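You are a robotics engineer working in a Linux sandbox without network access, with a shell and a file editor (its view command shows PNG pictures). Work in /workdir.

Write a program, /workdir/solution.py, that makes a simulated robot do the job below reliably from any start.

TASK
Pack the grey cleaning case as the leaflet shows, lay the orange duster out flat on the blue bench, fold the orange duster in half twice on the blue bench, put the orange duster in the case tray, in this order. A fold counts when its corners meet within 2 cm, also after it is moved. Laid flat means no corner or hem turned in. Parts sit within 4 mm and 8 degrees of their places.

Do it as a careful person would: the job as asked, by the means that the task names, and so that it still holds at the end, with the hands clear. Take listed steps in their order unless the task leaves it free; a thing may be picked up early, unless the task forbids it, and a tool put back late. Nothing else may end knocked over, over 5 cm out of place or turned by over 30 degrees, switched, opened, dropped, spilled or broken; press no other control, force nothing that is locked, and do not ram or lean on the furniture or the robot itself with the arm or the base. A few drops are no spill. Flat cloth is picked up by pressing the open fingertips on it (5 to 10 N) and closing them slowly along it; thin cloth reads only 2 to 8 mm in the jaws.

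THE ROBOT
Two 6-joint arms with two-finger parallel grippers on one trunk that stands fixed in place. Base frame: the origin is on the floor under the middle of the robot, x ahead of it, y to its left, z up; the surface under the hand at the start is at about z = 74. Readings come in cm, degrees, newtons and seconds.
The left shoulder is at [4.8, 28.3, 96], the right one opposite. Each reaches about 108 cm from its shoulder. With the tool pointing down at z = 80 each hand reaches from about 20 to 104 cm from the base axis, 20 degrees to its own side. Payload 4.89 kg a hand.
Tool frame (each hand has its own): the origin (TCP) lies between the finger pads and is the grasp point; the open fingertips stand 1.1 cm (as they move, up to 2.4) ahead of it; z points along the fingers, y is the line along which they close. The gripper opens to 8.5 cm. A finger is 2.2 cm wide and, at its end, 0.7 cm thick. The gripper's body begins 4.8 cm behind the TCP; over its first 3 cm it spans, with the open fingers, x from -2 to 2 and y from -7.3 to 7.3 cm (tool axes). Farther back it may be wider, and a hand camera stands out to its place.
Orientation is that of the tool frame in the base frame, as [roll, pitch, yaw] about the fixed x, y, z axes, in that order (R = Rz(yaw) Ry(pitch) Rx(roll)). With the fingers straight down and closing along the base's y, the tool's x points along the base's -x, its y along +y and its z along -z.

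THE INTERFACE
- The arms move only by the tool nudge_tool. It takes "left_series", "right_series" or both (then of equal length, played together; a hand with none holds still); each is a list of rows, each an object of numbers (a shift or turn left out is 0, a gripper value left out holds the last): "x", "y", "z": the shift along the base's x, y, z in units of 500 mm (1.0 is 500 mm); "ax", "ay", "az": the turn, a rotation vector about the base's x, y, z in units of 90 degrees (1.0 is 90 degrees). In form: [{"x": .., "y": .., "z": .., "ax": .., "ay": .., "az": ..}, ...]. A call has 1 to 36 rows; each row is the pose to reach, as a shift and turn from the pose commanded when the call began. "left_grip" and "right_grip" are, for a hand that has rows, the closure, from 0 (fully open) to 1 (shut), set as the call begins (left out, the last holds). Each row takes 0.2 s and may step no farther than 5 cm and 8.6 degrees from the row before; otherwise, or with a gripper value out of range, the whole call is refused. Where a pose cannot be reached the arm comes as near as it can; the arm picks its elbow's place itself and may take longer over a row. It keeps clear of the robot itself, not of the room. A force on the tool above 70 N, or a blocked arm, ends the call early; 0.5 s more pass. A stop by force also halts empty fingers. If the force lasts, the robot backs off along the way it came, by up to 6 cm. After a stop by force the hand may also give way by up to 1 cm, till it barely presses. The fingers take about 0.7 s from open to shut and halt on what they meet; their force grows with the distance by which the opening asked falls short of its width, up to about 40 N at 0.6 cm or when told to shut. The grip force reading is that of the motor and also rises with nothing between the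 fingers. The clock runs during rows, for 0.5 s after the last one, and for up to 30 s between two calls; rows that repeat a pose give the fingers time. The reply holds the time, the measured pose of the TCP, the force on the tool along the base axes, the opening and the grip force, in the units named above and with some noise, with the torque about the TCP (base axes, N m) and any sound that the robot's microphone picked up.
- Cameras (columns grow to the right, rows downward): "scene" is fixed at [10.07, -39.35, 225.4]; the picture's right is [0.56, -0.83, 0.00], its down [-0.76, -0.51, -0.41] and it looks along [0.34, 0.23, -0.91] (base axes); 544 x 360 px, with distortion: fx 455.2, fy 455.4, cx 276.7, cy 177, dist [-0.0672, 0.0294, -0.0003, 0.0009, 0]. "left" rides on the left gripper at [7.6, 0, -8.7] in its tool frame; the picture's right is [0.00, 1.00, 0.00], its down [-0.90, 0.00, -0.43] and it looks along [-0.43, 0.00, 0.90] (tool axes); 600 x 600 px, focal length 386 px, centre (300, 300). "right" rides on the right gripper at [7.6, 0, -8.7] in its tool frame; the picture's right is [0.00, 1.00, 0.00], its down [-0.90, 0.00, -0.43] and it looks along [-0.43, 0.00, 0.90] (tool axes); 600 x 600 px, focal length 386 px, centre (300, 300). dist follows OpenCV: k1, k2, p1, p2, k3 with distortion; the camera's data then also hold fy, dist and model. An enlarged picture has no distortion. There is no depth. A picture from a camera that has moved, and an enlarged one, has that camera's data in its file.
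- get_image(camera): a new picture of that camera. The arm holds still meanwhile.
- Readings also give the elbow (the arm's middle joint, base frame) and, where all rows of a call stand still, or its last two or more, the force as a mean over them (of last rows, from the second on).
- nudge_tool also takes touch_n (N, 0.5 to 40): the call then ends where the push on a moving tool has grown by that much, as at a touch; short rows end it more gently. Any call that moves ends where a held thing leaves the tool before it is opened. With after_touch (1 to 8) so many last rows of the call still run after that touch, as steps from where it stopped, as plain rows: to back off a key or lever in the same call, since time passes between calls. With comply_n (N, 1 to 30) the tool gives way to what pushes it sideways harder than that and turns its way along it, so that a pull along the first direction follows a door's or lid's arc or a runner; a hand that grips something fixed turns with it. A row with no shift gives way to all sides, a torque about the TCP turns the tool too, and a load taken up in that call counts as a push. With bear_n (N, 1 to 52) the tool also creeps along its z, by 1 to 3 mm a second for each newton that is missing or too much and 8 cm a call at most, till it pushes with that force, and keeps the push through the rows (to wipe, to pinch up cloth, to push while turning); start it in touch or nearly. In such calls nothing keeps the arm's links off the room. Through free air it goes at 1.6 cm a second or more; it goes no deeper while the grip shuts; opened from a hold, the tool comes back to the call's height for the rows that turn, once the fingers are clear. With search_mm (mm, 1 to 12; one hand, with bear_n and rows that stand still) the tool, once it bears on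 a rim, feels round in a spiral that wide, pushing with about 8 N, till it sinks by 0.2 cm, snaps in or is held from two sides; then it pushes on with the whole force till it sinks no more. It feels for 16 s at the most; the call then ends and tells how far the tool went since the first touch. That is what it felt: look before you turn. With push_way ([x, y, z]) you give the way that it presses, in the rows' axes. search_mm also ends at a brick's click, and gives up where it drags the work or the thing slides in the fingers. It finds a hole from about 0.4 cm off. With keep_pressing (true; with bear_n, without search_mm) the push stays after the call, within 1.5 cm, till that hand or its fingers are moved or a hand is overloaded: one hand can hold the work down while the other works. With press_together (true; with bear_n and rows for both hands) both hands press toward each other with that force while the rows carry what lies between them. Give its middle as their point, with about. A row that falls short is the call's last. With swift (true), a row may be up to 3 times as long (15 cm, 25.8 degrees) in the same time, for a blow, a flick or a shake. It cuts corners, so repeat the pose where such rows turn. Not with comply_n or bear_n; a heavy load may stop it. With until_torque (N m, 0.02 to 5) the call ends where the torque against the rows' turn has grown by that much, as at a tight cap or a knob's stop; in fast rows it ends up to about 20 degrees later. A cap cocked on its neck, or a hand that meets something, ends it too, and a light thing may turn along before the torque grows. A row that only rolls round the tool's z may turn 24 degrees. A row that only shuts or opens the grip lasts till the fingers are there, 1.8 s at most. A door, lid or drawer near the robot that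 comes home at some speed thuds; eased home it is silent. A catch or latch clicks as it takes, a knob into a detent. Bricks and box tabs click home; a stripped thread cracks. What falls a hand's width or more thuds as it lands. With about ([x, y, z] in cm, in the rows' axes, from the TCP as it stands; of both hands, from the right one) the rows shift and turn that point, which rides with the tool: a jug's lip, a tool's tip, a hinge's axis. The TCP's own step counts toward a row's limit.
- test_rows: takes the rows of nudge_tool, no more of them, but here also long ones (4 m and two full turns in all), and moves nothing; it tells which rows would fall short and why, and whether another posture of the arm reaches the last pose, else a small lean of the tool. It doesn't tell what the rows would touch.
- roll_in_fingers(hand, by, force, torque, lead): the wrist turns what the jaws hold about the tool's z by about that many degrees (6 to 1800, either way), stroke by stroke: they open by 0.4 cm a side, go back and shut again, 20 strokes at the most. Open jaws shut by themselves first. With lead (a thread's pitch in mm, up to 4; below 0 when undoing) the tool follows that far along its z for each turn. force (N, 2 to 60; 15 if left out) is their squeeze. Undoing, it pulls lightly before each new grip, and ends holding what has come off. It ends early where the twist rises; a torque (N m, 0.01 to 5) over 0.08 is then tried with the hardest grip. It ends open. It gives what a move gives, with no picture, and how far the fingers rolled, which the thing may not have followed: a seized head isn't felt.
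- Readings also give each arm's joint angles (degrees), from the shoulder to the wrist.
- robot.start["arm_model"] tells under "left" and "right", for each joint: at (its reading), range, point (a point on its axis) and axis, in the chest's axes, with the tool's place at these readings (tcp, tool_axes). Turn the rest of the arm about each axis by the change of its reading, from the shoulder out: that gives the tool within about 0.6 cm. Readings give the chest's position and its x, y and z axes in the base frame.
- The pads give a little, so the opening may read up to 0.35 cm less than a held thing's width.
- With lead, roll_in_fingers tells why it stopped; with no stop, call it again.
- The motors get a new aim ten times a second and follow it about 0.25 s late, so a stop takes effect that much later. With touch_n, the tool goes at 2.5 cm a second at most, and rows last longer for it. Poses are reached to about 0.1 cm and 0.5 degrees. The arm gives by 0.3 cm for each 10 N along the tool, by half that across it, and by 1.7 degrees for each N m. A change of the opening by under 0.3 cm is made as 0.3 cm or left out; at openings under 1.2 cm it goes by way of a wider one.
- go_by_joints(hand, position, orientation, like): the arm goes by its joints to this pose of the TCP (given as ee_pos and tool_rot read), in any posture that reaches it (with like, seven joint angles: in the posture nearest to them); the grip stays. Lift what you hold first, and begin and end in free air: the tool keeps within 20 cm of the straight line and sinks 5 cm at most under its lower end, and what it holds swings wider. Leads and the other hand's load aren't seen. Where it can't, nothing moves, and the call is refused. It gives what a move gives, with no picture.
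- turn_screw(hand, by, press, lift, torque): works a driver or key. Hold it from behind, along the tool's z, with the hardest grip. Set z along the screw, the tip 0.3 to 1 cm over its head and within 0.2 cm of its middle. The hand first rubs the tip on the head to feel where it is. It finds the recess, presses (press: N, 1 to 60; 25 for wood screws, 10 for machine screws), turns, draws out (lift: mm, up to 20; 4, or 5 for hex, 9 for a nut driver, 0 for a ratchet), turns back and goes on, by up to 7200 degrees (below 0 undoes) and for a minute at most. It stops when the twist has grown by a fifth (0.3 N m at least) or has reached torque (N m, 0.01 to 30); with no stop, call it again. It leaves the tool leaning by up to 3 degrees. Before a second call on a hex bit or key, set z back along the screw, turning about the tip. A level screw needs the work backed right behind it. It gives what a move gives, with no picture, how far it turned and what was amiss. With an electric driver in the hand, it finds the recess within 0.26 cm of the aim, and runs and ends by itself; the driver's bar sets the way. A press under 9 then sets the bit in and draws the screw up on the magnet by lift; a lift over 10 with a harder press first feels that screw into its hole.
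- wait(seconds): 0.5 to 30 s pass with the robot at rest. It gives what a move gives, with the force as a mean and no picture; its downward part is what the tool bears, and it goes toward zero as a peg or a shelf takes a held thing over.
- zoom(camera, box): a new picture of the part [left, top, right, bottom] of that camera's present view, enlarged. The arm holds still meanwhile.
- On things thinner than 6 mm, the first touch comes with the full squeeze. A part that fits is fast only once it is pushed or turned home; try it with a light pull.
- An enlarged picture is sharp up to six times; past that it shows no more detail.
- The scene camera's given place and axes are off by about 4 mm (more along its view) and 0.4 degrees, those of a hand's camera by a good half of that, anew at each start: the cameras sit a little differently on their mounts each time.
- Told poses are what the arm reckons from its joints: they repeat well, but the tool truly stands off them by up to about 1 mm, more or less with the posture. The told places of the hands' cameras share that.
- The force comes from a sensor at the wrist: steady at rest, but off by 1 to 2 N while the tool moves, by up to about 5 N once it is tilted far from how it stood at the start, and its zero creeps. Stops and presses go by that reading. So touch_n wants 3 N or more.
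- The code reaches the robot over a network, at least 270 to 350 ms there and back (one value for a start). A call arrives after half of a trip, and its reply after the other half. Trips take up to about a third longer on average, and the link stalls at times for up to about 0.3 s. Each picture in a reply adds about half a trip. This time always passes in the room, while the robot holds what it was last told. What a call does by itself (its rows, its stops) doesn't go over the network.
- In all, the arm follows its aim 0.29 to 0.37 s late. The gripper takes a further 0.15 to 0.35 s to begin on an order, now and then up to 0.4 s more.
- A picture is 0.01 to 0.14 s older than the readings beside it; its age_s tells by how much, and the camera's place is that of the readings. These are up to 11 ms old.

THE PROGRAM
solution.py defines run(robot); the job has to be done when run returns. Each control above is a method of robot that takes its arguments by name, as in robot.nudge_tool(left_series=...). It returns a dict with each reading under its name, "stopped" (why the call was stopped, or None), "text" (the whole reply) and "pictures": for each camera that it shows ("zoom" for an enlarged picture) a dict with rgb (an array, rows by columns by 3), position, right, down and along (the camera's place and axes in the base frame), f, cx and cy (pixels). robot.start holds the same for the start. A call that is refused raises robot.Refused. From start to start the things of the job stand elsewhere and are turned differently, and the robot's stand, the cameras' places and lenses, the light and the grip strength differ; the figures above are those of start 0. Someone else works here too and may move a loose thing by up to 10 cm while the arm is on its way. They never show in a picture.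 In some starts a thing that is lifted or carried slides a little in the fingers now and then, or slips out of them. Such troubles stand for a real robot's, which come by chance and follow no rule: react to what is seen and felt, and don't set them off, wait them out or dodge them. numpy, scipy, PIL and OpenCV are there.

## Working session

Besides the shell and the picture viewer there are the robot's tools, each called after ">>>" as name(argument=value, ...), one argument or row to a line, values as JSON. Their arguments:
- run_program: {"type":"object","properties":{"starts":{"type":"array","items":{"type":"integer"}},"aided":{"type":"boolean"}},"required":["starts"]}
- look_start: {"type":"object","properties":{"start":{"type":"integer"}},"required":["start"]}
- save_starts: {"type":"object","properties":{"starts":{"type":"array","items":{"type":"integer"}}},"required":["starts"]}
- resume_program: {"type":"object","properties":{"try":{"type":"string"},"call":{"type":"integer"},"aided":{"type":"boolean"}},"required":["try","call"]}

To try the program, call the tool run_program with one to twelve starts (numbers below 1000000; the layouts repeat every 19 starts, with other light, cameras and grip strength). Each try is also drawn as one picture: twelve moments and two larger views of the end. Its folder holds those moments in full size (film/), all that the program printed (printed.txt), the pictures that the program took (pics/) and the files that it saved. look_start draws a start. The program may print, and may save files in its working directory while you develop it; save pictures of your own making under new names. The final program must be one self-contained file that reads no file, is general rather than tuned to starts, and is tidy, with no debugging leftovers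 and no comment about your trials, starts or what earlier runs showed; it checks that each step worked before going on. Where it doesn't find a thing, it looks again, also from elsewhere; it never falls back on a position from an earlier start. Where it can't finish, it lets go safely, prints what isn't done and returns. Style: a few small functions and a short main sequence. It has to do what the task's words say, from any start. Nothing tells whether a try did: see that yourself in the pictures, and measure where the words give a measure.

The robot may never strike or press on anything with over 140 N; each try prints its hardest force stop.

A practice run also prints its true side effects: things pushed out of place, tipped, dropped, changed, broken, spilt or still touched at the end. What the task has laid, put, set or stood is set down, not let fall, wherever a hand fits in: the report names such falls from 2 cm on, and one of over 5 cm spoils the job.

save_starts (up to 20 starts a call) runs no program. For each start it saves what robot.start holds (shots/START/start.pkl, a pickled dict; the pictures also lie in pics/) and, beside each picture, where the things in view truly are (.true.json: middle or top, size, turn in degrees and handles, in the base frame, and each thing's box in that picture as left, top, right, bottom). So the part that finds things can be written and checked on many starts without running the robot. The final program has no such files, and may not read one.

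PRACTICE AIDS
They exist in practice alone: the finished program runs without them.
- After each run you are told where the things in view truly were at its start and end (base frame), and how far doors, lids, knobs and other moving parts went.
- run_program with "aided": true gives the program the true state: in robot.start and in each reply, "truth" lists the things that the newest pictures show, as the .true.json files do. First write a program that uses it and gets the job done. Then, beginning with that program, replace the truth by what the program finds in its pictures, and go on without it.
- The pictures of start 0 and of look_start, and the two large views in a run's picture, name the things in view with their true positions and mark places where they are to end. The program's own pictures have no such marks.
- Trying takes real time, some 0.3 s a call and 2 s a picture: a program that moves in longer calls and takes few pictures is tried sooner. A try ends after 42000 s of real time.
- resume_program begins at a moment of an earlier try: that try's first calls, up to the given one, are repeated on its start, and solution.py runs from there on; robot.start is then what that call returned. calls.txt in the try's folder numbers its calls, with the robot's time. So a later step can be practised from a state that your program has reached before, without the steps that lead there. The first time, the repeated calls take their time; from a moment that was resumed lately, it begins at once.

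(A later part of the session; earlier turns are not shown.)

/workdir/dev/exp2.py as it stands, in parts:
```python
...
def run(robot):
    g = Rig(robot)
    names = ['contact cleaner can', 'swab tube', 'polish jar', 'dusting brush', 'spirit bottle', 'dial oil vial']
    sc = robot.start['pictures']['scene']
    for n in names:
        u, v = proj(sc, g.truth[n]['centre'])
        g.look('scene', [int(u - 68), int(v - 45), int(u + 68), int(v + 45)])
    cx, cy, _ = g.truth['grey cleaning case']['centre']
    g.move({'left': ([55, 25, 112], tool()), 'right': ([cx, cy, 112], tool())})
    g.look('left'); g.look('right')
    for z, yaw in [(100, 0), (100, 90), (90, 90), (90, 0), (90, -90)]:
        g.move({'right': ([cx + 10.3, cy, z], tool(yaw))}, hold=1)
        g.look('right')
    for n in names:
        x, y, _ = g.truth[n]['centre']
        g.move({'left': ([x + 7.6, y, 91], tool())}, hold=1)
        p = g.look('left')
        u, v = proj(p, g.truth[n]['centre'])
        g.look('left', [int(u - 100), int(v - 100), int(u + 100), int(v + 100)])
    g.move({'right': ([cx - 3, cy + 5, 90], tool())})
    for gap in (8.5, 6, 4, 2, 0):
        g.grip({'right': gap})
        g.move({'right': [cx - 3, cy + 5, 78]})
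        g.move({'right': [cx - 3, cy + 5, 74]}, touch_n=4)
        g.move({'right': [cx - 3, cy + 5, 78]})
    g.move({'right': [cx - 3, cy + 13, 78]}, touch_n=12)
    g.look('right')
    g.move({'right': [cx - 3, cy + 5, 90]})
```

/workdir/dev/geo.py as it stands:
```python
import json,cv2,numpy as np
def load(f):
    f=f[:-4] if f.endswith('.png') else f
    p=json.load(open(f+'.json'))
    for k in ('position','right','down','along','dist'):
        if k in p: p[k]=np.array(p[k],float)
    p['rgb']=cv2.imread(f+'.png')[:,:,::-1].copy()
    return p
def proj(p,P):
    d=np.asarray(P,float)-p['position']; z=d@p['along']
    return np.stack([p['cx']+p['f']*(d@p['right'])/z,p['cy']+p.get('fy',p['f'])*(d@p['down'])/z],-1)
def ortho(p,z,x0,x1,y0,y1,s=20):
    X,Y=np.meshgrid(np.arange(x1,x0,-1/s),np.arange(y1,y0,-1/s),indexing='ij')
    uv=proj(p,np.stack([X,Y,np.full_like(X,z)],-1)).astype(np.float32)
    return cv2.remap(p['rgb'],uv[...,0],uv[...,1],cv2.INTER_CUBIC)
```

View /workdir/view/a.png

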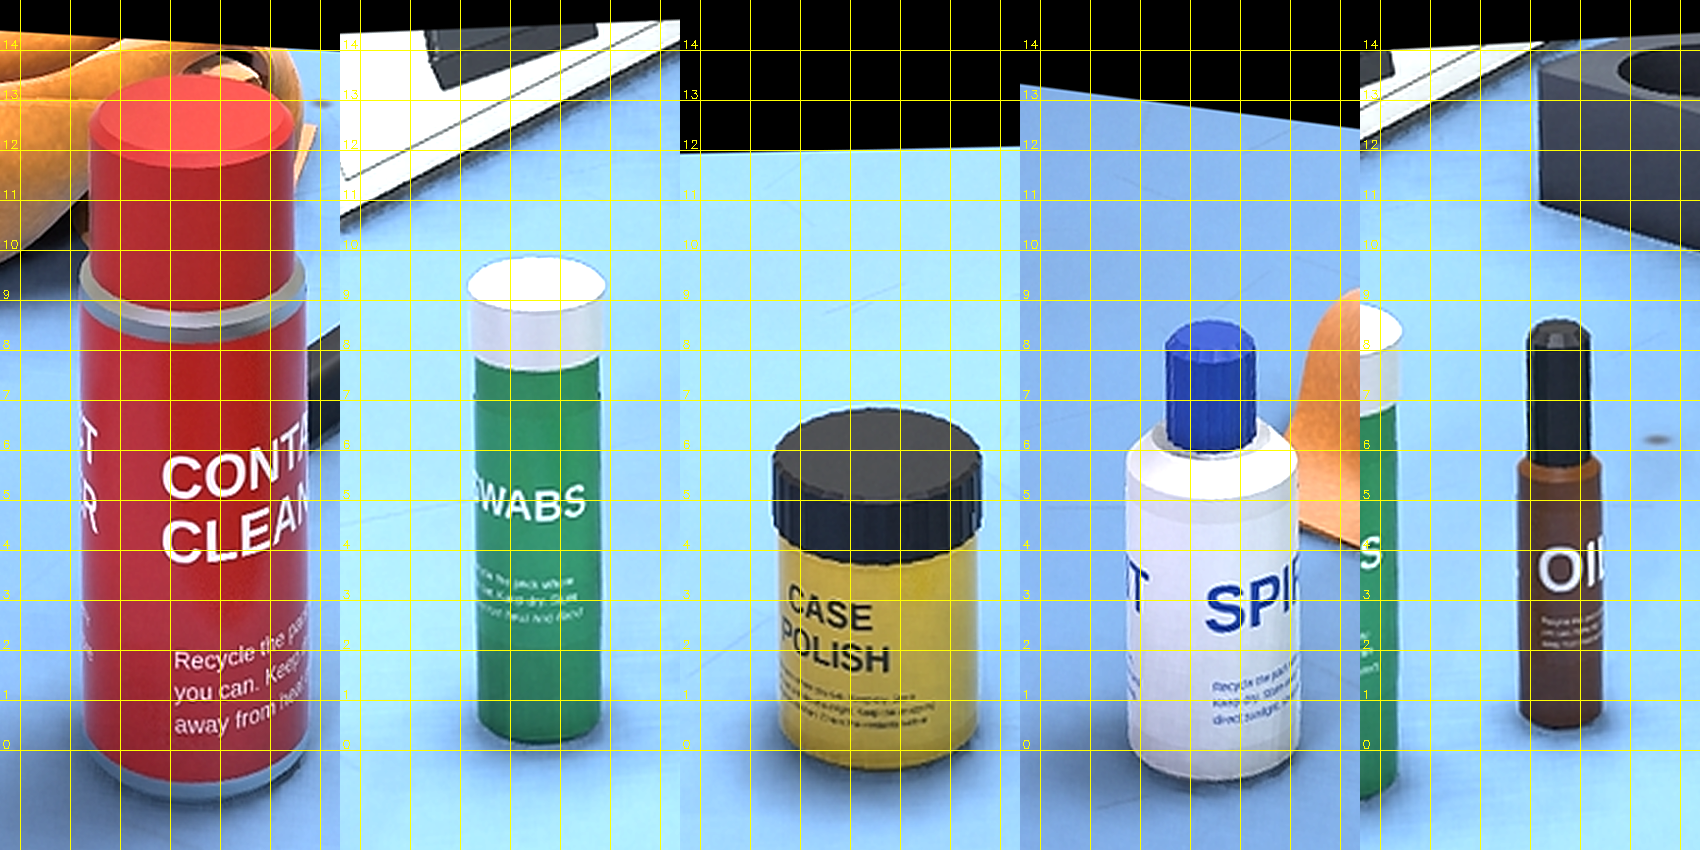

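View /workdir/view/b.png

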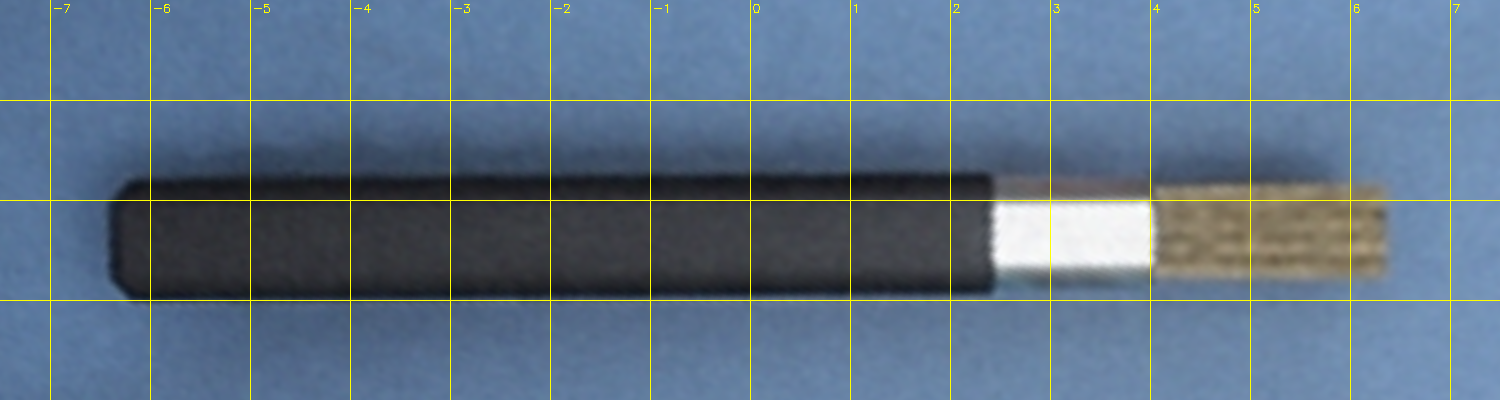

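```bash
cd /workdir/dev; cat > /tmp/col.py <<'EOF'
import sys; sys.path.insert(0,'/workdir/dev')
from geo import *
import glob
PARTS={'contact cleaner can':[(0,9.5,2.25,'red'),(9.5,12.5,2.05,'red')],'swab tube':[(0,7.6,1.25,'green'),(7.6,8.8,1.37,'white')],'polish jar':[(0,4.2,2,'yellow'),(4.2,5.5,2.1,'black')],'spirit bottle':[(0,5.9,1.7,'white'),(5.9,8.2,.9,'blue')],'dial oil vial':[(0,5.1,.85,'brown'),(5.1,7.8,.65,'black')]}
K=['bench','red','green','yellow','white','blue','black','brown']
COL=[(128,128,128),(0,0,255),(0,200,0),(0,220,220),(255,0,255),(255,0,0),(0,0,0),(20,70,140)]
A=np.full((800,800,3),255,np.uint8);Bm=A.copy()
th=np.linspace(0,6.28,24)
rng=np.random.default_rng(0)
for i in range(19):
  for cam in ('left','right'):
    p=load(f'../shots/{i}/pics/000_{cam}'); T=json.load(open(f'../shots/{i}/pics/000_{cam}.true.json'))['things']
    L=np.full((600,600),255,np.uint8)
    for t in T:
        if t['name']=='blue bench':
            c=np.array(t['top']); X,Y=np.meshgrid(np.arange(-32,32,.5),np.arange(-59,59,.5)); uv=proj(p,c+np.stack([X,Y,0*X],-1)).reshape(-1,2); uv=uv[(uv>0).all(1)&(uv[:,0]<599)&(uv[:,1]<340)].astype(int)
            L[uv[:,1],uv[:,0]]=0
    for t in T:
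        if 'box' in t: b=t['box']; L[max(b[1]-5,0):b[3]+5,max(b[0]-5,0):b[2]+5]=255
    M=np.full((600,600),255,np.uint8)
    for t in T:
        for z0,z1,r,c in PARTS.get(t['name'],[]):
            P=np.array([[t['centre'][0]+r*np.cos(a),t['centre'][1]+r*np.sin(a),74+z] for a in th for z in (z0,z1)])
            cv2.fillConvexPoly(M,cv2.convexHull(proj(p,P).astype(np.int32)),K.index(c))
    M[340:]=255
    for k in range(1,8): L[cv2.erode((M==k).astype(np.uint8),np.ones((9,9)))>0]=k
    im=cv2.GaussianBlur(p['rgb'].astype(np.float32),(0,0),1.0)+4
    ref=np.median(im[L==0],0)
    lg=np.log(im/ref)
    print(i,cam,ref, np.round(np.log(ref[2]/ref[0]),2),np.round(np.log(ref[1]/np.sqrt(ref[0]*ref[2])),2))
    for k in range(8):
        v=lg[L==k]
        if len(v)==0: continue
        v=v[rng.integers(0,len(v),600 if k==0 else 100)]
        for r,g,b in v:
            cv2.circle(A,(int(300+(r-b)*250),int(400-(g-(r+b)/2)*400)),1,COL[k],-1)
            cv2.circle(Bm,(int(300+(r-b)*250),int(250-(r+g+b)/3*250)),1,COL[k],-1)
for im,y0,sy in((A,400,400),(Bm,250,250)):
    for a in np.arange(-1,2.1,.2): cv2.line(im,(int(300+a*250),0),(int(300+a*250),800),(210,210,210)); cv2.putText(im,f'{a:.1f}',(int(300+a*250),12),0,.35,(0,0,0))
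    for a in np.arange(-2,1.1,.2): cv2.line(im,(0,int(y0-a*sy)),(800,int(y0-a*sy)),(210,210,210)); cv2.putText(im,f'{a:.1f}',(0,int(y0-a*sy)),0,.35,(0,0,0))
cv2.imwrite('../view/a.png',np.hstack([A,Bm]))
EOF
python3 /tmp/col.py
```

```text
0 left [152.87096 182.89409 216.63435] 0.35 0.01
0 right [142.2733  178.76341 213.47781] 0.41 0.03
1 left [130.29593 157.19553 190.92801] 0.38 -0.0
1 right [148.37686 179.34326 214.82675] 0.37 0.0
2 left [124.43493 155.00586 199.92934] 0.47 -0.02
2 right [134.91708 166.99826 204.5935 ] 0.42 0.01
3 left [154.21024 189.7209  239.23332] 0.44 -0.01
3 right [133.95895 174.95796 218.20131] 0.49 0.02
4 left [139.04393 167.85327 196.02786] 0.34 0.02
4 right [135.32874 166.91351 191.81766] 0.35 0.04
5 left [113.62006 156.39082 210.7994 ] 0.62 0.01
5 right [141.19252 174.74435 222.58658] 0.46 -0.01
6 left [114.31542 140.4587  172.36531] 0.41 0.0
6 right [124.08952 150.91321 178.25722] 0.36 0.01
7 left [112.98679 140.54163 170.58032] 0.41 0.01
7 right [147.43814 182.50858 225.42163] 0.42 0.0
8 left [123.37326 144.98543 171.275  ] 0.33 -0.0
8 right [103.589355 131.05557  165.03404 ] 0.47 0.0
9 left [119.85574 152.51807 192.05931] 0.47 0.01
9 right [126.31459 155.63731 190.25403] 0.41 0.0
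10 left [140.73259 168.95009 202.53331] 0.36 0.0
10 right [153.05055 189.33147 229.87451] 0.41 0.01
11 left [114.775116 148.59415  189.44376 ] 0.5 0.01
11 right [126.00369 160.69324 202.26457] 0.47 0.01
12 left [128.50528 157.62634 190.09874] 0.39 0.01
12 right [131.2448  164.96451 197.47368] 0.41 0.02
13 left [107.14222 136.09134 173.2369 ] 0.48 -0.0
13 right [129.35782 164.51663 200.97995] 0.44 0.02
14 left [147.50046 182.90456 223.9172 ] 0.42 0.01
14 right [130.34224 165.96312 204.6045 ] 0.45 0.02
15 left [138.42229 173.53676 219.69771] 0.46 -0.0
15 right [163.86407 194.64777 231.3717 ] 0.34 -0.0
16 left [132.01031 169.44125 202.67511] 0.43 0.04
16 right [128.8758  159.67674 185.5217 ] 0.36 0.03
17 left [108.88548 135.72456 168.42908] 0.44 0.0
17 right [139.48141 175.03543 213.3143 ] 0.42 0.01
18 left [156.9577  176.36334 195.84189] 0.22 0.01
18 right [140.25238 179.89798 219.58565] 0.45 0.02
```

View /workdir/view/a.png

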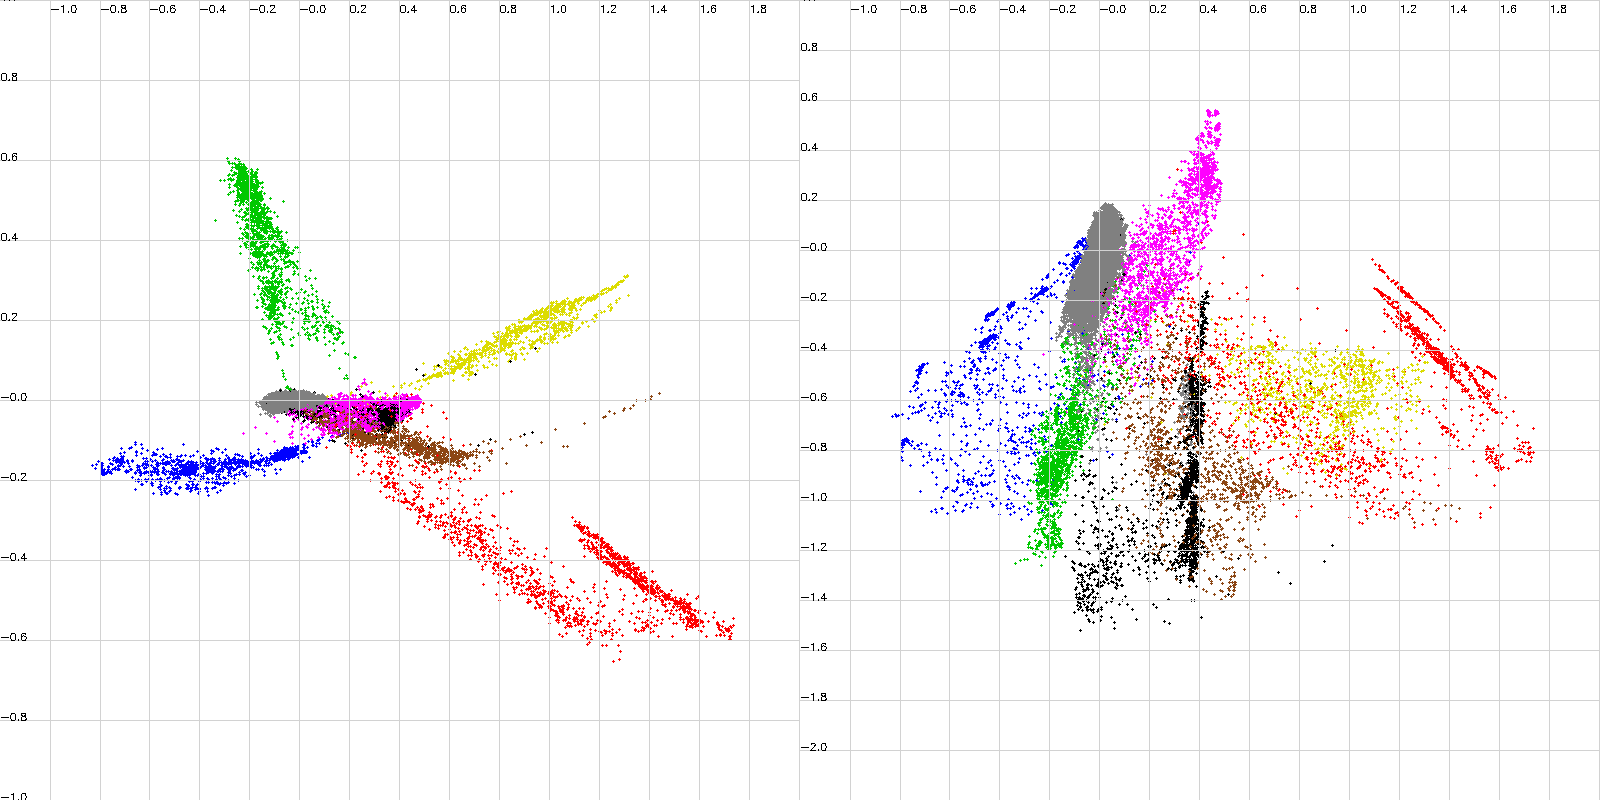

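```bash
cd /workdir/dev; cat > /tmp/wb.py <<'EOF'
import sys,glob; sys.path.insert(0,'/workdir/dev')
from geo import *
for run in ('004_start11','003_start3'):
  for f in sorted(glob.glob(f'../runs/{run}/pics/*.png')):
    p=load(f); lg=np.log(cv2.GaussianBlur(p['rgb'].astype(np.float32),(0,0),1.0)+4)
    u=lg[...,0]-lg[...,2]; v=lg[...,1]-(lg[...,0]+lg[...,2])/2; l=lg.mean(2)
    m=(u<-.18)&(u>-.8)&(abs(v)<.07)&(l>4.4)
    o=(u>.6)&(v>-.08)&(lg[...,0]-lg[...,1]>.3)
    print(f[-22:],round(m.mean(),2),np.round([np.median(a[m]) for a in (u,v,l)],2),np.round(np.percentile(u[m],[1,99]),2), 'orange',np.round([np.percentile(a[o],[2,50,98]) for a in (u,v,lg[...,0]-lg[...,1])],2).tolist() if o.sum()>2000 else '')
EOF
python3 /tmp/wb.py
```

```text
rt11/pics/000_left.png 0.65 [-0.53  0.01  4.93] [-0.57 -0.34] orange [[0.62, 1.01, 1.36], [-0.06, 0.06, 0.17], [0.33, 0.44, 0.55]]
t11/pics/000_right.png 0.51 [-0.48  0.01  5.04] [-0.54 -0.35] orange 
t11/pics/000_scene.png 0.32 [-0.54  0.02  4.91] [-0.65 -0.24] orange 
rt11/pics/001_zoom.png 0.66 [-0.53  0.02  4.95] [-0.56 -0.42] orange [[0.63, 1.04, 1.4], [-0.06, 0.07, 0.17], [0.33, 0.45, 0.6]]
rt11/pics/002_zoom.png 0.73 [-0.53  0.02  5.03] [-0.59 -0.41] orange 
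rt11/pics/003_zoom.png 0.87 [-0.53  0.02  5.  ] [-0.65 -0.47] orange 
rt11/pics/004_zoom.png 0.67 [-0.53  0.02  4.96] [-0.55 -0.42] orange [[0.64, 1.12, 1.41], [-0.06, 0.09, 0.17], [0.32, 0.46, 0.61]]
rt11/pics/005_zoom.png 0.8 [-0.54  0.01  4.81] [-0.56 -0.22] orange [[0.62, 0.98, 1.4], [-0.06, 0.04, 0.16], [0.33, 0.45, 0.6]]
rt11/pics/006_zoom.png 0.67 [-0.53  0.02  4.96] [-0.59 -0.42] orange 
rt11/pics/009_left.png 0.48 [-0.52  0.01  5.07] [-0.56 -0.3 ] orange [[0.62, 0.97, 1.29], [-0.06, 0.05, 0.16], [0.33, 0.43, 0.52]]
t11/pics/010_right.png 0.42 [-0.48  0.    4.98] [-0.53 -0.3 ] orange 
t11/pics/012_right.png 0.32 [-0.49  0.    4.72] [-0.54 -0.29] orange 
t11/pics/015_right.png 0.31 [-0.48  0.01  5.13] [-0.52 -0.26] orange 
t11/pics/017_right.png 0.28 [-0.48  0.01  5.07] [-0.52 -0.27] orange 
t11/pics/020_right.png 0.23 [-0.49  0.01  4.86] [-0.54 -0.2 ] orange 
t11/pics/022_right.png 0.25 [-0.49  0.01  4.79] [-0.53 -0.24] orange 
rt11/pics/025_left.png 0.71 [-0.53  0.    4.98] [-0.57 -0.3 ] orange [[0.62, 1.03, 1.37], [-0.06, 0.06, 0.17], [0.33, 0.45, 0.57]]
rt11/pics/026_zoom.png 0.58 [-0.51 -0.    4.93] [-0.56 -0.43] orange 
rt11/pics/029_left.png 0.79 [-0.52  0.01  5.08] [-0.56 -0.26] orange [[0.63, 1.03, 1.33], [-0.05, 0.08, 0.18], [0.32, 0.43, 0.51]]
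rt11/pics/030_zoom.png 0.88 [-0.49  0.01  4.86] [-0.54 -0.41] orange 
rt11/pics/032_left.png 0.77 [-0.52  0.01  5.02] [-0.56 -0.37] orange [[0.62, 0.91, 1.24], [-0.05, 0.04, 0.17], [0.33, 0.41, 0.54]]
rt11/pics/033_zoom.png 0.82 [-0.48  0.    5.03] [-0.55 -0.42] orange 
rt11/pics/036_left.png 0.75 [-0.53  0.01  4.86] [-0.58 -0.4 ] orange [[0.62, 1.01, 1.4], [-0.05, 0.06, 0.18], [0.33, 0.45, 0.53]]
rt11/pics/037_zoom.png 0.87 [-0.48  0.    4.99] [-0.55 -0.41] orange 
rt11/pics/039_left.png 0.55 [-0.53  0.    4.98] [-0.57 -0.25] orange [[0.65, 1.17, 1.59], [-0.06, 0.11, 0.18], [0.34, 0.47, 0.72]]
rt11/pics/040_zoom.png 0.87 [-0.51 -0.    4.88] [-0.56 -0.44] orange 
rt11/pics/043_left.png 0.8 [-0.52  0.01  5.04] [-0.56 -0.28] orange 
rt11/pics/044_zoom.png 0.93 [-0.47  0.    4.89] [-0.53 -0.39] orange 
t11/pics/073_right.png 0.3 [-0.47  0.01  5.05] [-0.51 -0.41] orange 
art3/pics/000_left.png 0.58 [-0.45 -0.01  5.23] [-0.52 -0.3 ] orange [[0.64, 1.11, 1.42], [-0.05, 0.1, 0.2], [0.34, 0.44, 0.62]]
rt3/pics/000_right.png 0.43 [-0.49  0.02  5.11] [-0.56 -0.19] orange 
rt3/pics/000_scene.png 0.31 [-0.45  0.03  4.97] [-0.62 -0.23] orange [[0.62, 0.96, 1.3], [-0.05, 0.06, 0.18], [0.32, 0.41, 0.56]]
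art3/pics/002_left.png 0.71 [-0.46 -0.01  5.1 ] [-0.52 -0.24] orange [[0.65, 1.19, 1.43], [-0.05, 0.11, 0.19], [0.35, 0.48, 0.58]]
art3/pics/003_zoom.png 0.59 [-0.43 -0.01  5.18] [-0.52 -0.32] orange [[0.65, 1.2, 1.43], [-0.04, 0.11, 0.18], [0.35, 0.48, 0.59]]
art3/pics/009_left.png 0.45 [-0.4  -0.02  5.28] [-0.52 -0.32] orange [[0.64, 1.17, 1.63], [-0.06, 0.09, 0.2], [0.36, 0.48, 0.64]]
art3/pics/012_left.png 0.45 [-0.4  -0.02  5.31] [-0.53 -0.31] orange [[0.65, 1.21, 1.61], [-0.05, 0.11, 0.19], [0.35, 0.48, 0.65]]
rt3/pics/014_scene.png 0.31 [-0.46  0.02  4.88] [-0.63 -0.2 ] orange [[0.64, 1.05, 1.36], [-0.05, 0.07, 0.18], [0.34, 0.45, 0.53]]
rt3/pics/016_scene.png 0.33 [-0.45  0.03  4.9 ] [-0.61 -0.23] orange [[0.65, 1.1, 1.82], [-0.06, 0.08, 0.23], [0.34, 0.47, 0.71]]
rt3/pics/018_right.png 0.25 [-0.54  0.03  5.02] [-0.59 -0.19] orange [[0.65, 1.17, 1.72], [-0.02, 0.14, 0.26], [0.31, 0.43, 0.66]]
art3/pics/019_left.png 0.47 [-0.44 -0.01  5.19] [-0.52 -0.28] orange [[0.61, 0.91, 1.3], [-0.07, 0.03, 0.16], [0.33, 0.42, 0.51]]
rt3/pics/022_right.png 0.25 [-0.54  0.03  5.  ] [-0.59 -0.18] orange [[0.65, 1.03, 1.56], [-0.03, 0.12, 0.27], [0.31, 0.4, 0.61]]
rt3/pics/024_right.png 0.25 [-0.54  0.03  5.01] [-0.59 -0.19] orange [[0.65, 1.2, 1.74], [-0.02, 0.15, 0.28], [0.31, 0.44, 0.67]]
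```

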